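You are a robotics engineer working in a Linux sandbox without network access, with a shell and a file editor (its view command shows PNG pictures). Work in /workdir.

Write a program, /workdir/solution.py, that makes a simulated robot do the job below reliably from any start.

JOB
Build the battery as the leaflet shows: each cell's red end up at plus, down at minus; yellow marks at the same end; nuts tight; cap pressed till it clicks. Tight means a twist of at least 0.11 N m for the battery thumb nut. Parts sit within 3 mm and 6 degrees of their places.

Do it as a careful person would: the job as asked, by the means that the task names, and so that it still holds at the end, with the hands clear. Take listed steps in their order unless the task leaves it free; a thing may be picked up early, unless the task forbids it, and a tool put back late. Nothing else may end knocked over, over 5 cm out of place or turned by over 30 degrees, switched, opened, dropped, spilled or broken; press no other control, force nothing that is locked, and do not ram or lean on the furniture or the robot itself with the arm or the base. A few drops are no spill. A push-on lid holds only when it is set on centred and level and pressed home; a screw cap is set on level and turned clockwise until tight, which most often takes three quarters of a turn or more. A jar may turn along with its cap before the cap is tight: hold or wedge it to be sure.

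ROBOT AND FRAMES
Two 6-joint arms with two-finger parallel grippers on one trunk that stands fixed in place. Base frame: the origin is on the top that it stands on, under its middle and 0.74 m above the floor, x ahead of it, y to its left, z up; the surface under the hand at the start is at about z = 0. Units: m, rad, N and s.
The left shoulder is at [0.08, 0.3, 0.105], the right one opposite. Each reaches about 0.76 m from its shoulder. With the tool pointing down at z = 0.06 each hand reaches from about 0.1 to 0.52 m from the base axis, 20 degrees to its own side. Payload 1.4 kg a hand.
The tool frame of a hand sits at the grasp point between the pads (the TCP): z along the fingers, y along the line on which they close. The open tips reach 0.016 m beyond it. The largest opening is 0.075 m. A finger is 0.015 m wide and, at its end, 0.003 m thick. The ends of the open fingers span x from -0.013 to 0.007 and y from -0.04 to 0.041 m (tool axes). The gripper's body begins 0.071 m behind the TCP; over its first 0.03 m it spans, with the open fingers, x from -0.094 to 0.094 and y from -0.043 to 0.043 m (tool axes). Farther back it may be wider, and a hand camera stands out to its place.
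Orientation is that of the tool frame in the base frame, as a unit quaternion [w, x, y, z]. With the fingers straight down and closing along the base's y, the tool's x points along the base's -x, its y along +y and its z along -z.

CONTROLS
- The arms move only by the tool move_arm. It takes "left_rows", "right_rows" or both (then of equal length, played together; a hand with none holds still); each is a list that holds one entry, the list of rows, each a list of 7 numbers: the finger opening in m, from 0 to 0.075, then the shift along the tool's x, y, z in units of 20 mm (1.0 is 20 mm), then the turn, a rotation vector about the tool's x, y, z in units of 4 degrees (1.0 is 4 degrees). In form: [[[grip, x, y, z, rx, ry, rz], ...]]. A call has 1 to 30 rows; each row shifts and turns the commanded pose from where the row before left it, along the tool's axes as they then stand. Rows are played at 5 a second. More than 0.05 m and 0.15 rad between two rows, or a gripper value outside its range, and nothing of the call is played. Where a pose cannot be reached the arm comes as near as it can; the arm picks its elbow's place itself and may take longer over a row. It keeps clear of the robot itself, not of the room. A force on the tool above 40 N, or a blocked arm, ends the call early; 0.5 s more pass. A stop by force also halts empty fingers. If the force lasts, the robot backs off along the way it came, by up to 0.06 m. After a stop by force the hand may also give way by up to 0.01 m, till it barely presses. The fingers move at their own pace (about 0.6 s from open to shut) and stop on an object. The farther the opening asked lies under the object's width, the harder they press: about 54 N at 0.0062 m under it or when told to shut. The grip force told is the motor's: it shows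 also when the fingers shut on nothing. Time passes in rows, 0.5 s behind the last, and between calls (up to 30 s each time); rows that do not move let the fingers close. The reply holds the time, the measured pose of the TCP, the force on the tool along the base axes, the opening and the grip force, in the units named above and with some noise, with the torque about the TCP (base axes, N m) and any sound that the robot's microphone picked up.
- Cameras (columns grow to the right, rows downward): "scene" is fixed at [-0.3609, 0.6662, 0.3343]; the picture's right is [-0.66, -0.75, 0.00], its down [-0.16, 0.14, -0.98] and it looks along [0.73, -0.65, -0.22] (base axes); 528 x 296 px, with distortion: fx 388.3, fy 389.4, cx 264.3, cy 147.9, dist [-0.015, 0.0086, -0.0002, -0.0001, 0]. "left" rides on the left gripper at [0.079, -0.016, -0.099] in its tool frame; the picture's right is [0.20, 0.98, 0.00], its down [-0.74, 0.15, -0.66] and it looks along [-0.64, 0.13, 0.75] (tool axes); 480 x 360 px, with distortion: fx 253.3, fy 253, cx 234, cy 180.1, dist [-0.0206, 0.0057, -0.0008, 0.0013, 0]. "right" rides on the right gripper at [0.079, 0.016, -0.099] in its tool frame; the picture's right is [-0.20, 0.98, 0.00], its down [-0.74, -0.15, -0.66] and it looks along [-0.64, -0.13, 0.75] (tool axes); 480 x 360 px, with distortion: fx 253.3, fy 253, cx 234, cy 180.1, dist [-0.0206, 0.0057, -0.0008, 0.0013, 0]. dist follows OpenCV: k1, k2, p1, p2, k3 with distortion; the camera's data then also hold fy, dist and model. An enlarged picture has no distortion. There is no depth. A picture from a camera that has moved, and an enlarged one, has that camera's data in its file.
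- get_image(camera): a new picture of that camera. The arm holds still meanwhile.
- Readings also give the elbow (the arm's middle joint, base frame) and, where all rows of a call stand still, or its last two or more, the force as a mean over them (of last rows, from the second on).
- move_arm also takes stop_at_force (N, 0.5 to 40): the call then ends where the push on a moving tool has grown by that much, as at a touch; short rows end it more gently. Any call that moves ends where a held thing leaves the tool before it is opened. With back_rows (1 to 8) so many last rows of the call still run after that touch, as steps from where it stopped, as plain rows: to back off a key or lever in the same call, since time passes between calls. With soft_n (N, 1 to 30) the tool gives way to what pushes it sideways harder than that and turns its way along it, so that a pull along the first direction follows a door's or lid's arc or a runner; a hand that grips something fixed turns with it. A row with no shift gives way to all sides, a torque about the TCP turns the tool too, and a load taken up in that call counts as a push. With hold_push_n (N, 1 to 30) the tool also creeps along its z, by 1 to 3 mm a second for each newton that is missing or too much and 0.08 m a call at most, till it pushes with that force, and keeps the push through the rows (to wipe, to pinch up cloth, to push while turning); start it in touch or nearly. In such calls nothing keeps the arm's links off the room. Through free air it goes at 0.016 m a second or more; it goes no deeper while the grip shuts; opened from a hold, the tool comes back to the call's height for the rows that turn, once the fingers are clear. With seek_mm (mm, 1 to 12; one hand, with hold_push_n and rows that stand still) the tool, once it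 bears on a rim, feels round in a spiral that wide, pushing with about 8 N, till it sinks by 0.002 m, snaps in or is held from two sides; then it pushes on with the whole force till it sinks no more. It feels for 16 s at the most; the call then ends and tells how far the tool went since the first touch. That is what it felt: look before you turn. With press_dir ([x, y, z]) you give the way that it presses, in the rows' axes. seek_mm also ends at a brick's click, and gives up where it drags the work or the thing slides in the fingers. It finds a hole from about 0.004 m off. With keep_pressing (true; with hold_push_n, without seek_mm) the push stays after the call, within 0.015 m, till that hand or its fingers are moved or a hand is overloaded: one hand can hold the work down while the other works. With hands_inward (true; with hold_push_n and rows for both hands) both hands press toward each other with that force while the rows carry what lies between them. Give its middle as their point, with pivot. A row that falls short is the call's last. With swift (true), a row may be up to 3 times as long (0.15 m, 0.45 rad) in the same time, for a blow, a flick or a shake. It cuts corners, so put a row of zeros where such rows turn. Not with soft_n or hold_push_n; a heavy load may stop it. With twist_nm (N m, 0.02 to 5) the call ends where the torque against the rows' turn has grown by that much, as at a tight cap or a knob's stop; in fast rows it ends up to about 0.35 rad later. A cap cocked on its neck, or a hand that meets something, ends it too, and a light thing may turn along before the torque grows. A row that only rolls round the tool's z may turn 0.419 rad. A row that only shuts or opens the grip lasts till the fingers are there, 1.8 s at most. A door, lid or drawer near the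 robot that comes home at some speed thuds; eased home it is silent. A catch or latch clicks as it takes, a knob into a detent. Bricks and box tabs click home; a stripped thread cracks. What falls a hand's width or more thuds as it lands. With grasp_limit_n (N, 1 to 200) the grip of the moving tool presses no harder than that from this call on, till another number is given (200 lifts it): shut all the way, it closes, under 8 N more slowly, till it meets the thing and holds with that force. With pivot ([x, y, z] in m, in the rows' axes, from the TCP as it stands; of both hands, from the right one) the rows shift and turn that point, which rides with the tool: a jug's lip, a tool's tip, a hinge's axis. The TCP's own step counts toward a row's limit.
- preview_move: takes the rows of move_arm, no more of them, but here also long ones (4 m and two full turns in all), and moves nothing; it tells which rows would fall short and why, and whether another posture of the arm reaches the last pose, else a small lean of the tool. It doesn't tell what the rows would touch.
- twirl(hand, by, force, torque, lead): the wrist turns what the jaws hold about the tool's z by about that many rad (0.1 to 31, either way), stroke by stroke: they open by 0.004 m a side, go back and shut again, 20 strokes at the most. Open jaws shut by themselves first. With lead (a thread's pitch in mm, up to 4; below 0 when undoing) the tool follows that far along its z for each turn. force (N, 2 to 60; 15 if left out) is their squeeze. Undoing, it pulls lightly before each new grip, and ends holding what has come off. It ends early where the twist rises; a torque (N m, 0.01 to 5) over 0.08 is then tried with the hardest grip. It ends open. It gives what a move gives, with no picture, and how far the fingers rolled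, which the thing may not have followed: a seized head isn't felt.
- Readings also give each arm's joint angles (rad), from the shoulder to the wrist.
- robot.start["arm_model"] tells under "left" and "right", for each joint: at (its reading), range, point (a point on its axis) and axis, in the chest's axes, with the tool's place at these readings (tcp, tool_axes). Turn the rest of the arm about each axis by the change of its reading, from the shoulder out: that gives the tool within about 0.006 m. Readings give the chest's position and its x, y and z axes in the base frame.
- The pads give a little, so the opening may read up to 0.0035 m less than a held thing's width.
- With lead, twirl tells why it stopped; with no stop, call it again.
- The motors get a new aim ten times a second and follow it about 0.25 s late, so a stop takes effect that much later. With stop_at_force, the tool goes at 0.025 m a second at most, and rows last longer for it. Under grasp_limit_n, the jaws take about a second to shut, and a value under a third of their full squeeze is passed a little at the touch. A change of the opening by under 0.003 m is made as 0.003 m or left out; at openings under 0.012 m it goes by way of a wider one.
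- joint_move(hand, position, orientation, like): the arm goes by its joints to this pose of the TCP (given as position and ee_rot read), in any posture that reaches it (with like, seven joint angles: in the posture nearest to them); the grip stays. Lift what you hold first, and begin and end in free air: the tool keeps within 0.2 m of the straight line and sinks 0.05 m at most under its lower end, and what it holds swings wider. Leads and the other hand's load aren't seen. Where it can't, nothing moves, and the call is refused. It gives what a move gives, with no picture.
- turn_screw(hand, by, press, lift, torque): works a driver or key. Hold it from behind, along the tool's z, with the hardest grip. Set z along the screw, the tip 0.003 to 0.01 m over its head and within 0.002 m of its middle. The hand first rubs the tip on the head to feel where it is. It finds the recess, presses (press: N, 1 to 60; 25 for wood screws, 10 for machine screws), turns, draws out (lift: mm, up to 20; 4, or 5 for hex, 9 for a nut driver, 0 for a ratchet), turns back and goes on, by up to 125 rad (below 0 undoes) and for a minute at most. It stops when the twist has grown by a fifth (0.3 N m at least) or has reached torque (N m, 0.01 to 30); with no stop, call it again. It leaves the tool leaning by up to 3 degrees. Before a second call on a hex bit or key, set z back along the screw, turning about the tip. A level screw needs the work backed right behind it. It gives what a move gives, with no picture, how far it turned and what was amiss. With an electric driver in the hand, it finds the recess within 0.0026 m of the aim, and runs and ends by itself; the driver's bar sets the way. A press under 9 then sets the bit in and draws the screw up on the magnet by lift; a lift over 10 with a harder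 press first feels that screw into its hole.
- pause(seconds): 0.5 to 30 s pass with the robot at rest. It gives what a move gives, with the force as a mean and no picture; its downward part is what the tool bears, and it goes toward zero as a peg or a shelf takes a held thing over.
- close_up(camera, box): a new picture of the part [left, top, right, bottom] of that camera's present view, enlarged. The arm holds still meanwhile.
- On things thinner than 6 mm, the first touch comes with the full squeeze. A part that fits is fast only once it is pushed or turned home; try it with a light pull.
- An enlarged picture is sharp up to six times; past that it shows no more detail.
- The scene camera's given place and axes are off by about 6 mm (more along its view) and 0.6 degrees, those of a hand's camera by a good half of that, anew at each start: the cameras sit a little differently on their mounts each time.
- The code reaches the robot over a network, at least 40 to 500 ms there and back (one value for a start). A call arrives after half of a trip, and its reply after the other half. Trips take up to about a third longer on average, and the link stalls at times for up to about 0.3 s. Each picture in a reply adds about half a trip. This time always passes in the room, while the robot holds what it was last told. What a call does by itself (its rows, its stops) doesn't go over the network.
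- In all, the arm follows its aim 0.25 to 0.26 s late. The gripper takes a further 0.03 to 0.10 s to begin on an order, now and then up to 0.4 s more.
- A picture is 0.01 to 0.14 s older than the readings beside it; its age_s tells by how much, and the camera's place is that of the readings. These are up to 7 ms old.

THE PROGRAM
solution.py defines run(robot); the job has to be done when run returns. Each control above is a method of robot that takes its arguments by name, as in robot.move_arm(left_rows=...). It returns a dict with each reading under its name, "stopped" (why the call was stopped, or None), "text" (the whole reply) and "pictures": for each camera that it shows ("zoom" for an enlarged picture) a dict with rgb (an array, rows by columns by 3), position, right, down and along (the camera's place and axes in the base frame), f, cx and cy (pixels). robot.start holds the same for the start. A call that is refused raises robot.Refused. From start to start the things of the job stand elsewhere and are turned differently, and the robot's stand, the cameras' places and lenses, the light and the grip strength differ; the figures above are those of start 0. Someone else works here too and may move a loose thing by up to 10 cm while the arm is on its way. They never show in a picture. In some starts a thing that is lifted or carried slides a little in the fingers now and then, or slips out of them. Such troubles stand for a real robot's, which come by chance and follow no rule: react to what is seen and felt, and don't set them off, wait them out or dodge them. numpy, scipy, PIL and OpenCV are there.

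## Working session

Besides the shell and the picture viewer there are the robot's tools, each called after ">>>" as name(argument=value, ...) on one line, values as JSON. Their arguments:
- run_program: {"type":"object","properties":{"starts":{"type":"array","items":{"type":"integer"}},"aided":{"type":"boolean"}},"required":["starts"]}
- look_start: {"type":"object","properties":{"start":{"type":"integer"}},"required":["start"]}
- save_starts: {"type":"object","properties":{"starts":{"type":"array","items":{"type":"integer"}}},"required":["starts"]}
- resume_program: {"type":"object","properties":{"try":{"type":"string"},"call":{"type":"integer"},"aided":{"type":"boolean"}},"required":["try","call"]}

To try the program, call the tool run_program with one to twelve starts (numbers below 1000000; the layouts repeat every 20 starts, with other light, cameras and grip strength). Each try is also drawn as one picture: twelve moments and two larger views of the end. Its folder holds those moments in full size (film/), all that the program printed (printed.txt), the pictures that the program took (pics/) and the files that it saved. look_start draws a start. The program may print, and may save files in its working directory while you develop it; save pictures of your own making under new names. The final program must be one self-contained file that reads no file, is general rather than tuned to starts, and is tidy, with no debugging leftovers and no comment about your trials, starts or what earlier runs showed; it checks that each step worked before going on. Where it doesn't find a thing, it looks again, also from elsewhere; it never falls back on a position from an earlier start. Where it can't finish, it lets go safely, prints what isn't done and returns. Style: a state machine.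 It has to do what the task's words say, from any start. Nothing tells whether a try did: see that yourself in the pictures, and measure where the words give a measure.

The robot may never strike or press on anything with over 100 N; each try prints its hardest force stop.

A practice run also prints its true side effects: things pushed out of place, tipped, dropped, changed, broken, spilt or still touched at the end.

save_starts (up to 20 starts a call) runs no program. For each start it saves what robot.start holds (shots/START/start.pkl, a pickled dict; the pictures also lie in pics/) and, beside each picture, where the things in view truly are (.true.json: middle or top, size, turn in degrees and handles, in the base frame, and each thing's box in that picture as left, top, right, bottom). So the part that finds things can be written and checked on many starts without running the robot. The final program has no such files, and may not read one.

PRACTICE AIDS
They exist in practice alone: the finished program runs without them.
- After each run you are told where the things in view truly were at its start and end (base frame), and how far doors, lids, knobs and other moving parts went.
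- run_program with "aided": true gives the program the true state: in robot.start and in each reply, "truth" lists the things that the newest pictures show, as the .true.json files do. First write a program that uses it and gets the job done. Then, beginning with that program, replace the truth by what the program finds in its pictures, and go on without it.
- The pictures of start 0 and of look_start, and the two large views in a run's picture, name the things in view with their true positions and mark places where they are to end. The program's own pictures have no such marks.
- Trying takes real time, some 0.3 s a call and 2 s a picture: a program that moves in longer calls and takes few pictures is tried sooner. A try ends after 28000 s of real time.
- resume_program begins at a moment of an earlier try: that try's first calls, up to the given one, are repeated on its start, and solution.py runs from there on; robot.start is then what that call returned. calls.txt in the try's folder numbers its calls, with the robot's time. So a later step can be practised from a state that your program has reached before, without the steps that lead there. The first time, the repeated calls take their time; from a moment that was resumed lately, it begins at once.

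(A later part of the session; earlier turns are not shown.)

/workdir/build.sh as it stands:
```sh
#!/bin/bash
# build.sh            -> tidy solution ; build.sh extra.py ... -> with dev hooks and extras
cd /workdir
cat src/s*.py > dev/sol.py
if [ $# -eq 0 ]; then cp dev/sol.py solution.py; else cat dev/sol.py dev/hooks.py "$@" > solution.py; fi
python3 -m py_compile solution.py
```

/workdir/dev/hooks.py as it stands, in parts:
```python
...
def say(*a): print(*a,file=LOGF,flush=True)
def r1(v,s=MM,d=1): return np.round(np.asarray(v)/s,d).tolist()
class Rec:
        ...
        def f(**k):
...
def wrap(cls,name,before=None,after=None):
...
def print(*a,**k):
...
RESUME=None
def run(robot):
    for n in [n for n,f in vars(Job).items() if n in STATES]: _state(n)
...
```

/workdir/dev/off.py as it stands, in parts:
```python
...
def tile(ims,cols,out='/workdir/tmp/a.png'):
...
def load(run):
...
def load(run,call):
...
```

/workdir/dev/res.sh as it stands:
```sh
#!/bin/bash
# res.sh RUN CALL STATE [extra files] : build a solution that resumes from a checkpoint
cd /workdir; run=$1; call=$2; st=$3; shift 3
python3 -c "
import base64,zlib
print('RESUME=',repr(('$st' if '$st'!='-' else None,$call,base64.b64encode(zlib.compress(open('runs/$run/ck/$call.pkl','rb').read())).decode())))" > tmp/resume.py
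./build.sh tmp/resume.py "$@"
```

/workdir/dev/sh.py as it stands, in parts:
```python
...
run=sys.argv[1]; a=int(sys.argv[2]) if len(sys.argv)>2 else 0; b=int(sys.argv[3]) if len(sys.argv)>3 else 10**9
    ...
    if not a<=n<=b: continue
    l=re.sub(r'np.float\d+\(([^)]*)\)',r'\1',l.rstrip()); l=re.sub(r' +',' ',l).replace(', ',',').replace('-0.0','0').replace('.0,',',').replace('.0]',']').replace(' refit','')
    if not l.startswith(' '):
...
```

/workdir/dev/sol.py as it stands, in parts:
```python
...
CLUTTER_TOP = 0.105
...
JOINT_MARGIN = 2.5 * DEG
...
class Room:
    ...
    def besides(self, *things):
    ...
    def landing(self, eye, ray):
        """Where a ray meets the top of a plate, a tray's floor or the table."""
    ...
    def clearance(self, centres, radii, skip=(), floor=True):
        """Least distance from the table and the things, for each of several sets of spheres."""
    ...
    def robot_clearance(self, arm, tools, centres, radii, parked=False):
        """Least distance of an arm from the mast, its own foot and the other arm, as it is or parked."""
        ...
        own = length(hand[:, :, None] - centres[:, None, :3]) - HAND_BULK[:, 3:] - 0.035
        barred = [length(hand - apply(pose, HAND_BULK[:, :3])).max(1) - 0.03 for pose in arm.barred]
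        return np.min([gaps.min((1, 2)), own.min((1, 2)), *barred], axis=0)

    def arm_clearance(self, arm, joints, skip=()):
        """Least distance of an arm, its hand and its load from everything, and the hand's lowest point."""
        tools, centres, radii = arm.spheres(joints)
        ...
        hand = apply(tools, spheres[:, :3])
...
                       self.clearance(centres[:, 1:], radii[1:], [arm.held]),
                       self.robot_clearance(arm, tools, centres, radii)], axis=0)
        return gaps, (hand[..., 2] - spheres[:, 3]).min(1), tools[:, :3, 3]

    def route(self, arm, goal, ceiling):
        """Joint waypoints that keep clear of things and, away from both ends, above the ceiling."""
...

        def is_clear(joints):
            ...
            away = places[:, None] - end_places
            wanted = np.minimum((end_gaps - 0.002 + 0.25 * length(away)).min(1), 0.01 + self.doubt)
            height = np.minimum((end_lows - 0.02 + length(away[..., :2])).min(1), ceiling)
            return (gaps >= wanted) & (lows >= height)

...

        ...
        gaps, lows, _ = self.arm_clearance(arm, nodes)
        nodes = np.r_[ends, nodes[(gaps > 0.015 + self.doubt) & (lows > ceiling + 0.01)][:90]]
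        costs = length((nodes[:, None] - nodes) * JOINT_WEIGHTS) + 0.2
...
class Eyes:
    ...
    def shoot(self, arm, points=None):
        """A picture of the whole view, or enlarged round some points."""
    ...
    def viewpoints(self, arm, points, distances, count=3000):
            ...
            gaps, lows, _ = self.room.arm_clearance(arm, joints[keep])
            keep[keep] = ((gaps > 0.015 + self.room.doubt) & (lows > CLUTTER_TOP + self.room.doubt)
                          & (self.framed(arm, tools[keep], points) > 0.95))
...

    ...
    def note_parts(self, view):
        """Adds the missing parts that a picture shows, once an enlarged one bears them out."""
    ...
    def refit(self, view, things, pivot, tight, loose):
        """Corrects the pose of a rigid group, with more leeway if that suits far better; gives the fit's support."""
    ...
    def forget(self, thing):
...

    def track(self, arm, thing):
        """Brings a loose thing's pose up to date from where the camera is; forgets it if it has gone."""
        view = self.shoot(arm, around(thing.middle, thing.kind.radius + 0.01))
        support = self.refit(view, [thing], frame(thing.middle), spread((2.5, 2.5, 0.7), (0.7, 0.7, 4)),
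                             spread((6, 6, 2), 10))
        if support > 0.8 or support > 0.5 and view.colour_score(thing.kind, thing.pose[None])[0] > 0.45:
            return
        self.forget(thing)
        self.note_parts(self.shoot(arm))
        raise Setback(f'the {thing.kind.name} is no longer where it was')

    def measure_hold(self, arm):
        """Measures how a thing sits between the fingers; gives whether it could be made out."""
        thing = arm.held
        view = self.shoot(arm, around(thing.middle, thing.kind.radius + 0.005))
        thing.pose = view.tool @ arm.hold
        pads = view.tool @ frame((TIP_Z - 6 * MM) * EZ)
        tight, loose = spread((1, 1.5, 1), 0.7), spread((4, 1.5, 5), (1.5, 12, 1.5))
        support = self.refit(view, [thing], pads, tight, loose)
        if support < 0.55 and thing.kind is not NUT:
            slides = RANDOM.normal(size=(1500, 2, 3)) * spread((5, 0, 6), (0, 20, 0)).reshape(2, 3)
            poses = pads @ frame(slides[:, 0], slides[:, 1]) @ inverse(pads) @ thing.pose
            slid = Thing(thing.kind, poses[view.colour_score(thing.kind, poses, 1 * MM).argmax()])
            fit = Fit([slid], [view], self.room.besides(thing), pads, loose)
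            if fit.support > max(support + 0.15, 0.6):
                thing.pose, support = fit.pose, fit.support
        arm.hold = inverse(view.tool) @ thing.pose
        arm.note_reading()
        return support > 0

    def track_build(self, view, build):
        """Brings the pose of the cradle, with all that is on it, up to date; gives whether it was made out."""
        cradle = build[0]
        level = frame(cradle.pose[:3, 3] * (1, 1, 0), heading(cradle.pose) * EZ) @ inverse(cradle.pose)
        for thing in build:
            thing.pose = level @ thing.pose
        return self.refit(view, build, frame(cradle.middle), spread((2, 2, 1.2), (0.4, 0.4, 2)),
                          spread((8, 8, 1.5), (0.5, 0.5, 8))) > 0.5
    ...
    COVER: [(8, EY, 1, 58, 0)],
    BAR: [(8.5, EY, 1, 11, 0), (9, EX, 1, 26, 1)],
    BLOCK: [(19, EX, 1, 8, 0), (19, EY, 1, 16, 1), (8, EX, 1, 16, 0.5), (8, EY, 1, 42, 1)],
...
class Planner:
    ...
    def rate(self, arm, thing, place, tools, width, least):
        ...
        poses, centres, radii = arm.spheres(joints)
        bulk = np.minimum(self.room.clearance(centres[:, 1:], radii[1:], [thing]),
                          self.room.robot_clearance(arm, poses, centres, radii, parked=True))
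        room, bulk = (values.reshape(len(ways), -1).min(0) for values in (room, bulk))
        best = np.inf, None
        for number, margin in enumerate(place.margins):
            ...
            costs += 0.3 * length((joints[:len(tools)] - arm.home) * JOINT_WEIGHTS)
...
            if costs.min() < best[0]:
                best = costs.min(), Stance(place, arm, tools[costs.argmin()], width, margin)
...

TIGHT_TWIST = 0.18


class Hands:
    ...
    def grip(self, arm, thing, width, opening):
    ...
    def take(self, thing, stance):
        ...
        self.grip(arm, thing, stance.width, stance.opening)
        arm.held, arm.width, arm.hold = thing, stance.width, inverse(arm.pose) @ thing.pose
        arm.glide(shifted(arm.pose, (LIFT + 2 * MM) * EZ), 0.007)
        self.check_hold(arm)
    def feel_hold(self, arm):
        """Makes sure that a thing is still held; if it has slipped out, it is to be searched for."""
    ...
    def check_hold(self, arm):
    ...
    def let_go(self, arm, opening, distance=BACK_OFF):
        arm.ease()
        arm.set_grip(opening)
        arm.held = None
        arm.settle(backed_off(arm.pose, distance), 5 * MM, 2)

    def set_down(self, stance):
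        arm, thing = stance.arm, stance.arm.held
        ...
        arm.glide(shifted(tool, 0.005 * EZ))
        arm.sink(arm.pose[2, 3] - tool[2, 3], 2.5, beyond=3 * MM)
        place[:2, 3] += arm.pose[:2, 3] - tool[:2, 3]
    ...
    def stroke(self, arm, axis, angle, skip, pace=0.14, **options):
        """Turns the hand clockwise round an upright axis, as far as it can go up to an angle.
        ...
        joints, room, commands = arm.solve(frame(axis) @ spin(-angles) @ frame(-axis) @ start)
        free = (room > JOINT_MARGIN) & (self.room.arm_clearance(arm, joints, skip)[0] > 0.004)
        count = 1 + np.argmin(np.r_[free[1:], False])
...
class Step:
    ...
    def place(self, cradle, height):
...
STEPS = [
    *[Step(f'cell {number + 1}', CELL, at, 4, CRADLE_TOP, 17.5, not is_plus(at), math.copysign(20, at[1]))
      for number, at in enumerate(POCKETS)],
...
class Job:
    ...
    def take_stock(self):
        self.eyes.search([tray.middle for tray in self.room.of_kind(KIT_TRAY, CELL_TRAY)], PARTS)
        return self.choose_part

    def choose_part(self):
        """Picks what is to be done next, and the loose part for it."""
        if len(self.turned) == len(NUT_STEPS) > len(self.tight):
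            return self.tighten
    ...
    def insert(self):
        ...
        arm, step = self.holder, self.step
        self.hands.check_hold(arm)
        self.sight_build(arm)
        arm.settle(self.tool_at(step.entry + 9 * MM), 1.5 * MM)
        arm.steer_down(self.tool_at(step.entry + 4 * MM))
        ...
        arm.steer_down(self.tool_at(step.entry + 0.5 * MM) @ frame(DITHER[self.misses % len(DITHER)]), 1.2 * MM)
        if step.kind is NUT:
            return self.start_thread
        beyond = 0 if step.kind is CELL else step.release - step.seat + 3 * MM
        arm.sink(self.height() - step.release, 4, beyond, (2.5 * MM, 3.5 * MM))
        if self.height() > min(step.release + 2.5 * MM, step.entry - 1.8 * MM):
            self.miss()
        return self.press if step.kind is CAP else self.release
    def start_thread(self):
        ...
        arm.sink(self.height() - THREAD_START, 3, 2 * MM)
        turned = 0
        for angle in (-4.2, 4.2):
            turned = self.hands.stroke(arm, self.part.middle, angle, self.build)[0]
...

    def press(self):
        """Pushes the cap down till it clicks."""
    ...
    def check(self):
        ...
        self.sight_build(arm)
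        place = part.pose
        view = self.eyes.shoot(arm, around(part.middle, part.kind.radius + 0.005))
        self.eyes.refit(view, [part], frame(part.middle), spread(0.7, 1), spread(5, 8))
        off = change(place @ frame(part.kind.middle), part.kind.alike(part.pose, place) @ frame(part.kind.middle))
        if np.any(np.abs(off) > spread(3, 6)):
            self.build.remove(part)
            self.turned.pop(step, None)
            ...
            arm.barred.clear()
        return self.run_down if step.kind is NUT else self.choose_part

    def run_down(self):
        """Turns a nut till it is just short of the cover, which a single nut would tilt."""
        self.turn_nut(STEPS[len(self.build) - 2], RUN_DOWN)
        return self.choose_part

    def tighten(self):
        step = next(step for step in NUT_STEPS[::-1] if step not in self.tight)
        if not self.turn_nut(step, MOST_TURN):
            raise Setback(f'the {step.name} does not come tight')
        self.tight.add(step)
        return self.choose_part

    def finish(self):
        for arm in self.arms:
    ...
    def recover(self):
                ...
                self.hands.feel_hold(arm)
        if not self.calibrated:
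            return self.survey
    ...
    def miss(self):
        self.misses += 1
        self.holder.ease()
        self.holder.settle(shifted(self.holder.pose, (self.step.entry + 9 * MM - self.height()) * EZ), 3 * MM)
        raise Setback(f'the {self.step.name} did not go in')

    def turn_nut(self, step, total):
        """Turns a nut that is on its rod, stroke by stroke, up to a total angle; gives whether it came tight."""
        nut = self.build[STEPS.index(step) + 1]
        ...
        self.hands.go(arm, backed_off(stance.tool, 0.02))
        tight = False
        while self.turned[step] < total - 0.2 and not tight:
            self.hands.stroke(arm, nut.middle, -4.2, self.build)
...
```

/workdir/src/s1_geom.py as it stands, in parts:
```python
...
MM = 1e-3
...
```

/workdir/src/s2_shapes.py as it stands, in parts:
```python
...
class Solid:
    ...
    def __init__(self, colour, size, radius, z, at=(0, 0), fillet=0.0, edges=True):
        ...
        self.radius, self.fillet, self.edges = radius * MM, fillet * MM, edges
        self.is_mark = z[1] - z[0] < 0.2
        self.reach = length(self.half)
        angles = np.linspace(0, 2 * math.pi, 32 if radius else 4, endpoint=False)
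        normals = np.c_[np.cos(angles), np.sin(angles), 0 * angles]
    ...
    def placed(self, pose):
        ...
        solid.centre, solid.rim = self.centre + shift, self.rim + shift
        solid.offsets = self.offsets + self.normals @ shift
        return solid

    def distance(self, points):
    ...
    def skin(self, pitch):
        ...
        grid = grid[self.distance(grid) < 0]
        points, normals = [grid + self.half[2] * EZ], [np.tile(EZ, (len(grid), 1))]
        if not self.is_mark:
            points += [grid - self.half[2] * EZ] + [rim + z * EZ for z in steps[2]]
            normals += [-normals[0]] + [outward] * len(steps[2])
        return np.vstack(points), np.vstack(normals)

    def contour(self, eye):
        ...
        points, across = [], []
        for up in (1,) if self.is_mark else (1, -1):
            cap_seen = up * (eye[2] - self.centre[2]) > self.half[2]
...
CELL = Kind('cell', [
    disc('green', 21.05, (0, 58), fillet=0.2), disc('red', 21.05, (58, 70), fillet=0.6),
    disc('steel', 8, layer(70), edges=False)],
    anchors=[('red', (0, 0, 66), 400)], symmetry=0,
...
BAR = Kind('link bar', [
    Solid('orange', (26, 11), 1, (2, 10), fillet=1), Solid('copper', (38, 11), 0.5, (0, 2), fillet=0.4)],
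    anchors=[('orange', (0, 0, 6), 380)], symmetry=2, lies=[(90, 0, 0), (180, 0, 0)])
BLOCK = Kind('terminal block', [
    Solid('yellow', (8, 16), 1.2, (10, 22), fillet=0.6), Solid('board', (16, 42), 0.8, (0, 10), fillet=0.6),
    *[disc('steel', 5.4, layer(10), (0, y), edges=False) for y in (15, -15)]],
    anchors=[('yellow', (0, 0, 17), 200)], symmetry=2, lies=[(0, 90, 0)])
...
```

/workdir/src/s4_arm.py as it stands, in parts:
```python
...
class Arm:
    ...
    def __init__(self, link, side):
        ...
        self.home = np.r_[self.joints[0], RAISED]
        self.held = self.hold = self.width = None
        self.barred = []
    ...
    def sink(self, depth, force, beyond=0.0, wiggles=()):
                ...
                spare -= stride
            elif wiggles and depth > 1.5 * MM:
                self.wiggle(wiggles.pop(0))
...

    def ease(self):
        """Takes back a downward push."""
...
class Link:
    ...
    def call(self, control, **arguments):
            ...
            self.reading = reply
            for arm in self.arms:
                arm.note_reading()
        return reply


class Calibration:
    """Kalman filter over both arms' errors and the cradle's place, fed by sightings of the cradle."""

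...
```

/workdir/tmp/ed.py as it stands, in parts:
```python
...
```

```bash
cd /workdir && python3 - <<'E'
import sys; sys.path.insert(0,'tmp')
from ed import *
sub('s2',"disc('green', 21.05, (0, 58), fillet=0.2), disc('red', 21.05, (58, 70), fillet=0.6)","disc('green', 21.3, (0, 58), fillet=0.45), disc('red', 21.22, (58, 70), fillet=0.75)")
sub('s2',"Solid('copper', (38, 11), 0.5, (0, 2), fillet=0.4)","Solid('copper', (37.6, 10.8), 0.5, (0, 2.4), fillet=0.4)")
sub('s2',"Solid('yellow', (8, 16), 1.2, (10, 22), fillet=0.6), Solid('board', (16, 42), 0.8, (0, 10), fillet=0.6)","Solid('yellow', (8.1, 15.5), 1.5, (9.5, 22), fillet=0.85), Solid('board', (15.5, 41.7), 0.6, (0, 9.5), fillet=0.6)")
sub('s2',"disc('steel', 5.4, layer(10), (0, y)","disc('steel', 5.4, layer(9.5), (0, y)")
sub('s6',"BAR: [(8.5, EY, 1, 11, 0), (9, EX, 1, 26, 1)]","BAR: [(9.5, EY, 1, 11, 0), (9.5, EX, 1, 26, 1)]")
sub('s4',"self.held = self.hold = self.width = None","self.held = self.hold = self.first_hold = self.width = None")
sub('s4','''    def ease(self):''','''    def rise(self, height):
        """Goes straight up by a height, or as far as the arm can."""
        heights = np.linspace(0, height, 12)
        room = self.solve(shifted(self.pose, np.outer(heights, EZ)))[1]
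        reached = heights[np.argmin(np.r_[room[1:] > min(room[0], 0) - 2 * DEG, False])]
        self.play(self.rows(self.pose, shifted(self.pose, reached * EZ), 6 * MM, 1))

    def ease(self):''')
sub('s4',"elif wiggles and depth > 1.5 * MM:","elif wiggles and depth > 1 * MM:")
# separate gaps to things and to the robot
sub('s5',"barred = [length(hand - apply(pose, HAND_BULK[:, :3])).max(1) - 0.03 for pose in arm.barred]","barred = [2 * length(hand - apply(pose, HAND_BULK[:, :3])).max(1) - 0.07 for pose in arm.barred]")
sub('s5','"""Least distance of an arm, its hand and its load from everything, and the hand\'s lowest point."""','"""Least distances of an arm with its load from the things and from the robot, its lowest point, its place."""')
sub('s5','''        gaps = np.min([self.clearance(hand, spheres[:, 3], [arm.held, *skip]),
                       self.clearance(centres[:, 1:], radii[1:], [arm.held]),
                       self.robot_clearance(arm, tools, centres, radii)], axis=0)
''','''        gaps = np.c_[np.minimum(self.clearance(hand, spheres[:, 3], [arm.held, *skip]),
                                self.clearance(centres[:, 1:], radii[1:], [arm.held])),
                     self.robot_clearance(arm, tools, centres, radii)]
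''')
sub('s5','''wanted = np.minimum((end_gaps - 0.002 + 0.25 * length(away)).min(1), 0.01 + self.doubt)''','''wanted = np.minimum((end_gaps - 0.002 + 0.25 * length(away)[..., None]).min(1), (0.01 + self.doubt, 0.015))''')
sub('s5','return (gaps >= wanted) & (lows >= height)','return (gaps >= wanted).all(1) & (lows >= height)')
sub('s5','nodes[(gaps > 0.015 + self.doubt) & (lows','nodes[self.is_roomy(gaps) & (lows')
sub('s5','keep[keep] = ((gaps > 0.015 + self.room.doubt) & (lows','keep[keep] = (self.room.is_roomy(gaps) & (lows')
sub('s5','    def route(self','''    def is_roomy(self, gaps):
        return (gaps > (0.015 + self.doubt, 0.02)).all(1)

    def route(self''')
sub('s7',"(self.room.arm_clearance(arm, joints, skip)[0] > 0.004)","(self.room.arm_clearance(arm, joints, skip)[0] > 0.004).all(1)")
sub('s6','''        bulk = np.minimum(self.room.clearance(centres[:, 1:], radii[1:], [thing]),
                          self.room.robot_clearance(arm, poses, centres, radii, parked=True))
        room, bulk = (values.reshape(len(ways), -1).min(0) for values in (room, bulk))
''','''        links = self.room.clearance(centres[:, 1:], radii[1:], [thing])
        body = self.room.robot_clearance(arm, poses, centres, radii, parked=True)
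        room, links, body = (values.reshape(len(ways), -1).min(0) for values in (room, links, body))
''')
sub('s6','''            costs[(gaps < least) | (room < JOINT_MARGIN) | (bulk < 5 * MM)] = np.inf
''','''            costs += 0.5 * np.maximum(10 - body / MM, 0)
            costs[(gaps < least) | (room < JOINT_MARGIN) | (links < 5 * MM) | (body < -0.03)] = np.inf
''')
# track and hold
cut('s5','    def track(self','    def track_build','''    def track(self, arm, thing):
        """Brings a loose thing's pose up to date from where the camera is; forgets it if it has gone."""
        view = self.shoot(arm, around(thing.middle, thing.kind.radius + 0.01))
        float_height = apply(thing.pose, thing.kind.hull)[:, 2].min() - self.room.landing(thing.middle, -EZ)[2]
        if abs(float_height) < 3 * MM:
            thing.pose = shifted(thing.pose, -float_height * EZ)
        support = self.refit(view, [thing], frame(thing.middle), spread((2.5, 2.5, 0.35), (0.7, 0.7, 4)),
                             spread((6, 6, 2), 10))
        if support > 0.8 or support > 0.5 and view.colour_score(thing.kind, thing.pose[None])[0] > 0.45:
            return
        self.forget(thing)
        self.note_parts(self.shoot(arm))
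        raise Setback(f'the {thing.kind.name} is no longer where it was')

    def measure_hold(self, arm):
        """Measures how a thing sits between the fingers: as it was gripped, unless it has plainly slid."""
        thing = arm.held
        view = self.shoot(arm, around(thing.middle, thing.kind.radius + 0.005))
        others, pads = self.room.besides(thing), view.tool @ frame((TIP_Z - 6 * MM) * EZ)
        loose = spread((3, 1.5, 4), (1.5, 12, 1.5))
        thing.pose = view.tool @ arm.first_hold
        fit = Fit([thing], [view], others, pads, spread((0.6, 1.5, 0.45), 0.8), (3, 2, 1.2, 0.8, 0.6))
        has_slid = length(fit.step[[0, 2]]) > 2 * MM
        if has_slid or fit.support < 0.75:
            slides = RANDOM.normal(size=(1500, 2, 3)) * spread((5, 0, 6), (0, 20, 0)).reshape(2, 3)
            poses = pads @ frame(slides[:, 0], slides[:, 1]) @ inverse(pads) @ thing.pose
            likely = poses[view.colour_score(thing.kind, poses, 1 * MM).argmax()]
            wide = max((Fit([Thing(thing.kind, pose)], [view], others, pads, loose, (6, 4, 3, 2, 1, 0.6))
                        for pose in (thing.pose, fit.pose, likely)), key=lambda fit: fit.support)
            if wide.support > max(fit.support + (-0.05 if has_slid else 0.12), 0.55):
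                fit, arm.first_hold = wide, inverse(view.tool) @ wide.pose
        if fit.support > 0.3:
            arm.hold = inverse(view.tool) @ fit.pose
        arm.note_reading()
        return fit

''')
sub('s7',"        arm.held, arm.width, arm.hold = thing, stance.width, inverse(arm.pose) @ thing.pose\n","        arm.held, arm.width = thing, stance.width\n        arm.hold = arm.first_hold = inverse(arm.pose) @ thing.pose\n")
# job
sub('s8','''        if len(self.turned) == len(NUT_STEPS) > len(self.tight):''','''        if any(angle < RUN_DOWN - 0.2 and step not in self.tight for step, angle in self.turned.items()):
            return self.run_down
        if len(self.turned) == len(NUT_STEPS) > len(self.tight):''')
sub('s8','''        self.hands.check_hold(arm)
        self.sight_build(arm)
        arm.settle(''','''        if step.kind is NUT:
            self.hands.stroke(arm, self.part.middle, -LONGEST_STROKE, self.build)
        self.hands.check_hold(arm)
        self.sight_build(arm)
        arm.settle(''')
sub('s8','''        beyond = 0 if step.kind is CELL else step.release - step.seat + 3 * MM
        arm.sink(self.height() - step.release, 4, beyond, (2.5 * MM, 3.5 * MM))
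        if self.height() > min(step.release + 2.5 * MM, step.entry - 1.8 * MM):
''','''        depth, beyond = (step.release, 0) if step.kind is CELL else (step.seat, 3 * MM)
        arm.sink(self.height() - depth, 4, beyond, (2.5 * MM, 3.5 * MM))
        if self.height() > depth + 2 * MM:
''')
cut('s8',"        turned = 0\n","    def press",'''        self.turned[step] = self.hands.stroke(arm, self.part.middle, LONGEST_STROKE, self.build, twist_nm=TIGHT_TWIST)[0]
        heights = []
        for rise in (0, 7 * MM):
            arm.rise(rise)
            self.sight_build(arm)
            heights.append(self.height())
        if heights[1] - heights[0] > 2 * MM:
            del self.turned[step]
            self.miss()
        arm.glide(shifted(arm.pose, -5 * MM * EZ), 2 * MM)
        return self.release

''')
cut('s8',"        place = part.pose\n","            self.build.remove",'''        place = part.pose
        view = self.eyes.shoot(arm, around(part.middle, part.kind.radius + 0.005))
        self.eyes.refit(view, [part], frame(part.middle), spread(0.5, 1.5), spread(4, 8))
        part.pose = part.kind.alike(part.pose, place)
        if length(apply(part.pose, part.kind.hull) - apply(place, part.kind.hull)).max() > 2.5 * MM:
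''')
sub('s8',"        return self.run_down if step.kind is NUT else self.choose_part\n","        return self.choose_part\n")
sub('s8',"        self.turn_nut(STEPS[len(self.build) - 2], RUN_DOWN)\n","        self.turn_nut(STEPS[len(self.build) - 2], RUN_DOWN)\n")
cut('s8','    def tighten','    def finish','''    def tighten(self):
        self.turn_nut(next(step for step in NUT_STEPS[::-1] if step not in self.tight), MOST_TURN)
        return self.choose_part

''')
cut('s8','''        for arm in self.arms:
            if arm.pose[2, 3] < CLUTTER''','        if not self.calibrated','''        if self.holder and self.step in self.turned:
            return self.release
        self.clear_hands()
''')
sub('s8','''        for arm in self.arms:
            try:
                if arm.held:
''','''        for arm in self.arms:
            try:
                if arm.held and self.step in self.turned:
                    self.hands.let_go(arm, NUT_OPENING)
                self.hands.clear(arm)
                if arm.held:
''')
sub('s8','        self.clear_hands()\n','        for arm in self.arms:\n            self.hands.clear(arm)\n')
sub('s7','    def set_down','''    def clear(self, arm):
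        """Lifts a hand straight out of the work, with what it carries but nothing else."""
        if arm.grip == 0 and not arm.held:
            arm.set_grip(arm.gap + 0.008)
        if arm.held:
            self.feel_hold(arm)
        lowest = self.room.arm_clearance(arm, arm.joints)[1][0]
        if lowest < CLUTTER_TOP:
            arm.rise(CLUTTER_TOP + 0.01 - lowest)

    def set_down''')
sub('s8','''        self.holder.ease()
        self.holder.settle(shifted(self.holder.pose, (self.step.entry + 9 * MM - self.height()) * EZ), 3 * MM)
''','')
sub('s8',', up to a total angle; gives whether it came tight."""',', up to a total angle or till it is tight."""')
cut('s8',"        tight = False\n","def run(robot)",'''        while self.turned[step] < total - 0.2 and step not in self.tight:
            self.hands.stroke(arm, nut.middle, -LONGEST_STROKE, self.build)
            self.sight_build(arm)
            nut.pose = step.place(self.cradle, self.seat(step))
            arm.settle(NUT.alike(nut.pose, arm.pose @ hold) @ inverse(hold), 0.8 * MM)
            self.hands.grip(arm, nut, stance.width, NUT_OPENING)
            angle, stopped = self.hands.stroke(arm, apply(arm.pose, hold[:3, 3]), min(LONGEST_STROKE, total - self.turned[step]),
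                                               self.build, 0.14 if total == RUN_DOWN else 0.06, twist_nm=TIGHT_TWIST)
            self.turned[step] += angle
            if stopped:
                self.tight.add(step)
            arm.set_grip(NUT_OPENING)
        self.hands.let_go(arm, NUT_OPENING, 0.02)
        if self.turned[step] > MOST_TURN - 0.2:
            raise Setback(f'the {step.name} does not come tight')


''')
sub('s7','TIGHT_TWIST = 0.18\n','TIGHT_TWIST = 0.18\nLONGEST_STROKE = 4.2\n')
E
cat >> dev/hooks.py <<'E'
def _hold(f,eyes,arm):
    say('   #%d hold %s %.2f n%d'%(REC[0].n,arm.held.kind.name.split()[-1],f.support,f.count),r1(f.step[:3]),r1(f.step[3:6],DEG),'' if f.things[0] is arm.held else 'slid')
    view=VIEW[0]; REC[0].views.append((REC[0].n,arm.held.kind.name,view.tool.copy(),view.pose.copy(),arm.gap,[(t.kind.name,t.pose.copy(),t is arm.held) for t in eyes.room.things]))
wrap(Eyes,'measure_hold',after=_hold)
VIEW=[None]
wrap(Eyes,'shoot',after=lambda v,*a,**k: VIEW.__setitem__(0,v))
E
sed -i "s/.replace(' refit','')/.replace(' refit','').replace(' hold ',' H')/; s/#\\\\d+ \\\\w+ \[01\]/#\\\\d+ \\\\w+ [01]/" dev/sh.py
./build.sh /dev/null; python3 dev/sh.py 022_start3 100 420 0.7 | grep -B1 -A1 'no longer' | cut -c1-700
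```

```text
choose_part #135 t272 r117 cell 1 |take #135 plan cell l1(33,29) l0(31,11) |carry #147 plan cell l1(31,11) |insert #148 sink left 0 F -0.3 |release #169 |check #171
choose_part #173 t325 r139 cell 2 |take #173 plan cell l60(27,29) l30(32,53) l30(32,53) l60(18,11) l0(18,11) l0(29,12) |carry #184 plan cell l31(32,53) l30(32,53) l60(18,11) l0(18,11) l0(29,12) sink left 4.3 F 0.5 |take #193 plan cell l30(32,53) l60(18,11) l0(18,11) l0(29,12) #196 cell 0.00 n142 [1.7,1.3,0] [0,0,-2.4] wide !! Setback: the cell is no longer where it was.
recover #197
--
choose_part #354 t635 r289 cell 4 |take #354 plan cell l0(24,35) l0(30,14) |carry #365 plan cell l1(30,14) |insert #366 sink left 0.4 F 1.5 |release #389 |check #391
choose_part #393 t690 r317 cell 5 |take #393 plan cell l60(27,40) l30(20,7) r45(20,7) r45(21,6) l0(21,6) l0(30,8) |carry #403 plan cell l32(20,7) r45(20,7) r45(21,6) l0(21,6) l0(30,8) sink left 2.0 F 1.6 |take #415 plan cell r45(21,7) r45(21,6) l0(21,6) l0(30,8) !! Setback: the cell is no longer where it was.
recover #420
```

```bash
cd /workdir && python3 - <<'E'
import pickle,numpy as np
log=pickle.load(open('/workdir/runs/022_start3/log.pkl','rb'))
for a,b in ((185,204),(405,424)):
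  for i in range(a,b):
    n,k,r=log[i]; s='left' if 'left_rows' in k else 'right'
    if n=='move_arm': print(i,s[0],len(k[s+'_rows'][0]),r[s+'_position'],r[s+'_contact_force'][2],r[s+'_finger_gap'],end=' | ')
    else: print(i,[(t['centre'],t['yaw'],t['tilt']) for t in r.get('truth',[]) if t['name']=='round cell' and t['tilt']>20 and t['tilt']<160])
  print()
E
```

```text
185 l 24 [0.3787, 0.4738, 0.0489] -1.0 0.0201 | 186 l 3 [0.3787, 0.4737, 0.049] -0.9 0.0201 | 187 [([0.355, 0.498, 0.039], -138.0, 88)]
188 l 3 [0.376, 0.4772, 0.0279] 1.0 0.0201 | 189 l 1 [0.3755, 0.4758, 0.0202] -0.3 0.0201 | 190 l 1 [0.3754, 0.4761, 0.0191] 0.3 0.0201 | 191 l 1 [0.3755, 0.476, 0.0192] 0.5 0.0201 | 192 l 2 [0.3734, 0.4757, 0.0165] -0.3 0.033 | 193 l 4 [0.3841, 0.4642, 0.0422] -0.4 0.033 | 194 l 2 [0.3841, 0.4643, 0.0422] 0.9 0.033 | 195 l 29 [0.3133, 0.5324, 0.0523] 0.9 0.033 | 196 [([0.424, 0.54, 0.011], -130.0, 90)]
197 [([0.424, 0.54, 0.011], -130.0, 90)]
198 l 4 [0.3124, 0.5307, 0.0665] -0.6 0.033 | 199 [([0.424, 0.54, 0.011], -130.0, 90)]
200 l 5 [0.3534, 0.6066, 0.1507] -1.3 0.033 | 201 [([0.424, 0.54, 0.011], -130.0, 90)]
202 [([0.424, 0.54, 0.011], -130.0, 90)]
203 l 5 [0.3411, 0.5046, 0.189] 0.9 0.033 | 
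405 l 3 [0.2177, 0.1357, 0.0519] -0.7 0.0201 | 406 [([0.216, 0.108, 0.037], -12.0, 90)]
407 l 2 [0.2172, 0.1337, 0.0357] 1.3 0.0201 | 408 l 1 [0.2162, 0.1362, 0.0348] 0.5 0.0201 | 409 l 1 [0.2166, 0.1347, 0.0298] 1.3 0.0201 | 410 l 1 [0.217, 0.1345, 0.0271] 0.2 0.0201 | 411 l 2 [0.2161, 0.1344, 0.0254] 1.0 0.0201 | 412 l 1 [0.216, 0.1335, 0.0255] 1.6 0.0201 | 413 l 2 [0.2161, 0.1338, 0.0254] 1.6 0.033 | 414 l 3 [0.2169, 0.1491, 0.0465] -0.9 0.033 | 415 l 1 [0.2203, 0.1514, 0.0506] -2.3 0.033 | 416 r 2 [0.2134, -0.2996, 0.2163] -0.3 0.0326 | 417 l 13 [0.2147, 0.3003, 0.2184] -1.5 0.033 | 418 r 18 [0.2055, 0.0501, 0.0453] 0.8 0.0326 | 419 [([0.215, 0.106, 0.011], -12.0, 90)]
420 [([0.215, 0.106, 0.011], -12.0, 90)]
421 r 4 [0.2045, 0.0507, 0.0607] -2.1 0.0326 | 422 r 17 [0.2155, -0.2972, 0.2182] -0.8 0.0326 | 423 l 7 [0.2413, 0.261, 0.1597] 1.1 0.033 | 
```

```bash
cd /workdir && python3 dev/vw.py 022_start3 406 419 196; python3 dev/sh.py 022_start3 415 421
```

```text
 |take #415 plan cell r45(21,7) r45(21,6) l0(21,6) l0(30,8) #419 cell 0.79 n109 [-1.9,0.6,0.4] [-0.1,0,0.7] !! Setback: the cell is no longer where it was.
recover #420
choose_part #421 t748 r347 cell 5 stock [('cradle',299.7,111.7,47.9,0.74),('tray',292.2,-120.4,5.2,0.0),('tray',289,346.6,10.1,0.0),('holder',260.1,-70.4,10.8,0.96),('cover',350.3,-71.5,8.4,0.81),('block',361.3,-193.3,14.5,0.7),('bar',285.6,-228.8,8.5,0.76),('cap',340.9,-238.1,9.3,0.8),('cell',320.9,129.9,38.8,0.85),('cell',297.8,139.6,38.9,0.72),('cell',326.1,405.8,39.8,0.82),('cell',311.2,106.8,38.9,0.67),('nut',205.5,-87.7,9.7
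```

View /workdir/tmp/a.png

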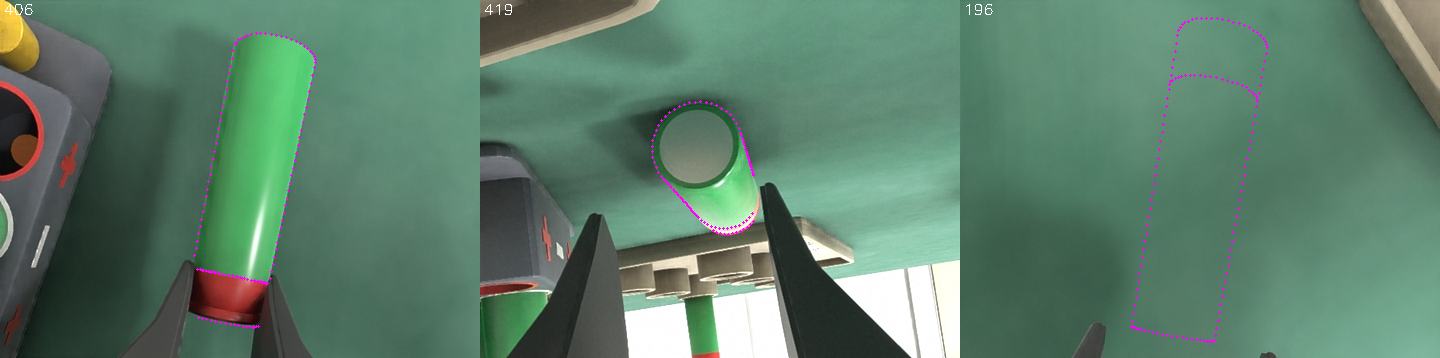

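```bash
cd /workdir && python3 - <<'E'
import sys; sys.path.insert(0,'tmp')
from ed import *
sub('s2','        self.is_mark = z[1] - z[0] < 0.2\n','        self.is_mark = z[1] - z[0] < 0.2\n        self.faces = ((1,) if z[0] > 0 else (-1,)) if self.is_mark else (1, -1)\n')
sub('s2','''        points, normals = [grid + self.half[2] * EZ], [np.tile(EZ, (len(grid), 1))]
        if not self.is_mark:
            points += [grid - self.half[2] * EZ] + [rim + z * EZ for z in steps[2]]
            normals += [-normals[0]] + [outward] * len(steps[2])
''','''        points = [grid + up * self.half[2] * EZ for up in self.faces]
        normals = [np.tile(up * EZ, (len(grid), 1)) for up in self.faces]
        if not self.is_mark:
            points += [rim + z * EZ for z in steps[2]]
            normals += [outward] * len(steps[2])
''')
sub('s2','for up in (1,) if self.is_mark else (1, -1):','for up in self.faces:')
sub('s2','        solid.offsets = self.offsets + self.normals @ shift\n','        solid.offsets = self.offsets + self.normals @ shift\n        solid.faces = [up * round(pose[2, 2]) for up in self.faces]\n')
sub('s2',"    disc('steel', 8, layer(70), edges=False)],","    disc('steel', 8, layer(70), edges=False), disc('steel', 17.6, layer(-0.02), edges=False)],")
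sub('s5','if support > 0.8 or support > 0.5','if support > 0.7 or support > 0.5')
sub('s7','''        arm.ease()
        arm.set_grip(opening)
        arm.held = None
''','''        """Opens in two stages, so that a round thing comes to rest between the fingers, and backs off."""
        arm.ease()
        if arm.held and opening > arm.gap + 8 * MM:
            arm.set_grip(arm.gap + 4 * MM)
            arm.play(arm.still(3))
        arm.held = None
        arm.set_grip(opening)
        arm.play(arm.still(3))
''')
sub('s7','arm.sink(arm.pose[2, 3] - tool[2, 3], 2.5, beyond=3 * MM)','arm.sink(arm.pose[2, 3] - tool[2, 3], 4.5, beyond=4 * MM)')
sub('s8','self.height() - depth, 4, beyond','self.height() - depth, 4.5, beyond')
E
cat > dev/x1.py <<'E'
def _fix(j,*a):
    pass
wrap(Job,'run',before=_fix)
E
dev/res.sh 022_start0 604 - dev/x1.py
```

```text
(no output)
```

>>> resume_program(try="022_start0", call=604, aided=true)

```text
start 0: the program ran to its end; ended at 1708 s after 673 calls; force stops 0; side effects: none; picture: runs/023_start0/film.png
truly, at the start (base frame, m): round cell middle [0.218, 0.432, 0.039], turned 145.0 degrees; round cell middle [0.281, 0.441, 0.039], turned -111.0 degrees; round cell middle [0.256, 0.359, 0.039], turned -85.0 degrees; round cell middle [0.316, 0.364, 0.039], turned -85.0 degrees; round cell middle [0.275, 0.324, 0.039], turned 21.0 degrees; round cell middle [0.369, 0.241, 0.035], turned -107.0 degrees; link bar middle [0.122, -0.119, 0.005], turned -138.0 degrees; link bar middle [0.183, -0.02, 0.005], turned -99.0 degrees; top holder middle [0.272, -0.08, 0.011], turned -90.0 degrees; terminal block middle [0.322, -0.178, 0.015], turned -90.0 degrees; battery cover middle [0.362, -0.08, 0.009],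 turned -90.0 degrees; battery thumb nut middle [0.38, -0.178, 0.01], turned -90.0 degrees; battery thumb nut middle [0.38, -0.226, 0.01], turned -90.0 degrees; dust cap middle [0.216, -0.063, 0.011], turned 70.0 degrees; cell tray middle [0.278, 0.361, 0.01], turned -85.0 degrees; battery kit tray middle [0.304, -0.13, 0.005], turned -90.0 degrees
truly, at the end (base frame, m): cell cradle middle [0.314, 0.113, 0.048], turned -69.0 degrees; round cell middle [0.317, 0.141, 0.039], turned 66.0 degrees; round cell middle [0.326, 0.118, 0.039], turned -119.0 degrees; top holder middle [0.314, 0.114, 0.074], turned -69.0 degrees; terminal block middle [0.322, 0.093, 0.088], turned 111.0 degrees; battery cover middle [0.314, 0.114, 0.086], turned -69.0 degrees; battery thumb nut middle [0.381, -0.18, 0.01], turned -89.0 degrees; battery thumb nut middle [0.333, 0.065, 0.098], turned 46.0 degrees; dust cap middle [0.216, -0.067, 0.011], turned 71.0 degrees; cell tray middle [0.278, 0.361, 0.01], turned -85.0 degrees; battery kit tray middle [0.305, -0.133, 0.005], turned -89.0 degrees; battery leaflet middle [0.563, 0.082, 0.133], turned -84.0 degrees
Setback: the link bar 2 does not sit in its place.
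Setback: the link bar 2 does not sit in its place.
Setback: the link bar 2 does not sit in its place.
Setback: the link bar 2 does not sit in its place.
Setback: the link bar 2 does not sit in its place.
Setback: the link bar 2 did not go in.
Setback: the link bar 2 did not go in.
Setback: the cover did not go in.
Setback: the cover did not go in.
Setback: the cover did not go in.
Setback: the cover did not go in.
Setback: the cover did not go in.
Setback: the cover did not go in.
Setback: the cover did not go in.
Setback: no way was found to bring the thumb nut to its place.
Setback: no way was found to bring the thumb nut to its place.
Setback: no way was found to bring the thumb nut to its place.
Setback: no way was found to bring the thumb nut to its place.
Setback: no way was found to bring the thumb nut to its place.
Setback: no way was found to bring the thumb nut to its place.
Setback: no way was found to bring the thumb nut to its place.
Setback: no way was found to bring the thumb nut to its place.
Setback: no way was found to bring the thumb nut to its place.
Setback: no way was found to bring the thumb nut to its place.
Setback: no way was found to bring the thumb nut to its place.
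Setback: no way was found to bring the thumb nut to its place.
Setback: no way was found to bring the thumb nut to its place.
Setback: no way was found to bring the thumb nut to its place.
Not done: thumb nut 2, dust cap, tightening thumb nut 1, tightening thumb nut 2
```

```bash
cd /workdir && python3 dev/sh.py 023_start0 0 2000 0.45 | cut -c1-1300
```

```text
 |take #604 plan link bar l1(11,-12) l0(29,13) |carry #615 plan link bar l6(29,13) |insert #616 sink left -2.0 F 1.9 |release #631 |check #634 !! Setback: the link bar 2 does not sit in its place.
recover #636
choose_part #637 t828 r279 link bar 2 |take #637 plan link bar l2(29,13) l0(29,13) |carry #649 plan link bar l2(29,13) |insert #650 sink left 0.0 F 5.0 |release #665 |check #669 !! Setback: the link bar 2 does not sit in its place.
recover #671
choose_part #672 t860 r296 link bar 2 |take #672 plan link bar l6(29,13) l0(29,13) |carry #682 plan link bar l2(29,13) |insert #683 wiggle wiggle sink left 1.3 F 3.4 |release #700 |check #704 !! Setback: the link bar 2 does not sit in its place.
recover #706
choose_part #707 t900 r318 link bar 2 |take #707 plan link bar l6(29,13) l0(29,13) |carry #717 plan link bar l1(29,13) |insert #718 sink left 0.9 F 8.4 |release #732 |check #736 !! Setback: the link bar 2 does not sit in its place.
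recover #738
choose_part #739 t929 r332 link bar 2 |take #739 plan link bar l3(29,13) l0(29,13) |carry #750 plan link bar l2(29,13) |insert #751 sink left 0.2 F 2.9 |release #767 |check #771 !! Setback: the link bar 2 does not sit in its place.
recover #773
choose_part #774 t961 r346 link bar 2 |take #774 plan link bar l7(29,13) l0(29,13) |carry #784 plan link bar l1(29,13) |insert #785 wiggle wiggle sink left 2.6 F 0.8 !! Setback: the link bar 2 did not go in.
recover #800 |carry #802 plan link bar l2(29,13) |insert #803 wiggle wiggle sink left 2.6 F 3.1 !! Setback: the link bar 2 did not go in.
recover #818 |carry #820 plan link bar l2(29,13) |insert #821 wiggle wiggle sink left 1.9 F 3.5 |release #837 |check #841
choose_part #843 t1049 r392 terminal block |take #843 plan terminal block r15(32,-18) r15(23,6) l0(23,6) l1(32,10) |carry #854 plan terminal block r15(23,6) l0(23,6) l1(32,10) sink left 0.3 F 3.8 |take #868 plan terminal block l0(23,6) l1(32,10) |carry #881 plan terminal block l1(32,10) |insert #882 sink left 0.2 F 3.5 |release #896 |check #900
choose_part #902 t1125 r428 cover |take #902 plan cover r0(36,-8) r0(14,14) l0(14,14) l0(31,12) |carry #913 plan cover r0(14,14) l0(14,14) l0(31,12) sink left -0.2 F 2.9 |take #929 plan cover l0(14,14) l0(31,12) |carry #941 plan cover l0(31,12) |insert #942 wiggle wiggle sink left 15.9 F 1.4 !! Setback: the cover did not go in.
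recover #957 |carry #959 plan cover l1(31,12) |insert #960 wiggle wiggle sink left 15.4 F 1.8 !! Setback: the cover did not go in.
recover #977 |carry #979 plan cover l1(31,12) |insert #980 wiggle wiggle sink left 2.6 F 2.5 !! Setback: the cover did not go in.
recover #1003 |carry #1005 plan cover l1(12,10) l0(12,10) l0(31,12) sink left 1.2 F 4.1 |take #1018 plan cover l0(12,10) l0(31,12) |carry #1029 plan cover l0(31,12) |insert #1030 wiggle wiggle sink left 16.0 F 3.0 !! Setback: the cover did not go in.
recover #1045 |carry #1047 plan cover l0(31,12) |insert #1048 wiggle wiggle sink left 2.6 F 2.3 !! Setback: the cover did not go in.
recover #1069 |carry #1071 plan cover l0(31,12) |insert #1072 wiggle wiggle sink left 15.7 F 1.7 !! Setback: the cover did not go in.
recover #1088 |carry #1090 plan cover l0(13,11) l0(13,11) l0(31,12) sink left 0.7 F 4.8 |take #1103 plan cover l0(13,11) l0(31,12) |carry #1114 plan cover l0(31,12) |insert #1115 wiggle wiggle sink left 15.5 F 1.3 !! Setback: the cover did not go in.
recover #1131 |carry #1133 plan cover l0(31,12) |insert #1134 sink left 0.3 F 2.4 |release #1154 |check #1158
choose_part #1160 t1472 r673 thumb nut 1 |take #1160 plan thumb nut r0(37,-23) r0(19,4) l0(19,4) l0(33,7) |carry #1173 plan thumb nut r0(19,4) l0(19,4) l0(33,7) sink left 0.2 F 1.6 |take #1186 plan thumb nut l0(19,4) l0(33,7) |carry #1199 plan thumb nut l0(33,7) |insert #1200 |start_thread #1215 sink left 1.0 F 3.0 stroke 4.19 T 0.07 |release #1223 |check #1226
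choose_part #1228 t1565 r740 thumb nut 2 |run_down #1228 stroke 4.2 T 0.09 stroke 4.19 T 0.13 stroke 4.19 T 0.07 stroke 4.19 T 0.06 stroke 4.03 T 0.08
choose_part #1276 t1673 r816 thumb nut 2 |take #1276 !! Setback: no way was found to bring the thumb nut to its place.
recover #1276
choose_part #1276 t1673 r820 thumb nut 2 |take #1276 !! Setback: no way was found to bring the thumb nut to its place.
recover #1276
choose_part #1276 t1673 r823 thumb nut 2 |take #1276 !! Setback: no way was found to bring the thumb nut to its place.
recover #1276
choose_part #1276 t1673 r826 thumb nut 2 |take #1276 !! Setback: no way was found to bring the thumb nut to its place.
recover #1276
choose_part #1276 t1673 r829 thumb nut 2 |take #1276 !! Setback: no way was found to bring the thumb nut to its place.
recover #1276
choose_part #1276 t1673 r833 thumb nut 2 |take #1276 !! Setback: no way was found to bring the thumb nut to its place.
recover #1276
choose_part #1276 t1673 r836 thumb nut 2 |take #1276 !! Setback: no way was found to bring the thumb nut to its place.
recover #1276
choose_part #1276 t1673 r840 thumb nut 2 |take #1276 !! Setback: no way was found to bring the thumb nut to its place.
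recover #1276
choose_part #1276 t1673 r843 thumb nut 2 |take #1276 !! Setback: no way was found to bring the thumb nut to its place.
recover #1276
choose_part #1276 t1673 r847 thumb nut 2 |take #1276 !! Setback: no way was found to bring the thumb nut to its place.
recover #1276
choose_part #1276 t1673 r850 thumb nut 2 |take #1276 !! Setback: no way was found to bring the thumb nut to its place.
recover #1276
choose_part #1276 t1673 r854 thumb nut 2 |take #1276 !! Setback: no way was found to bring the thumb nut to its place.
recover #1276
choose_part #1276 t1673 r857 thumb nut 2 |take #1276 !! Setback: no way was found to bring the thumb nut to its place.
recover #1276
choose_part #1276 t1673 r860 thumb nut 2 |take #1276 !! Setback: no way was found to bring the thumb nut to its place. |give_up #1276 !! Not done: thumb nut 2,dust cap,tightening thumb nut 1,tightening thumb nut 2 |end #1277 r873
```

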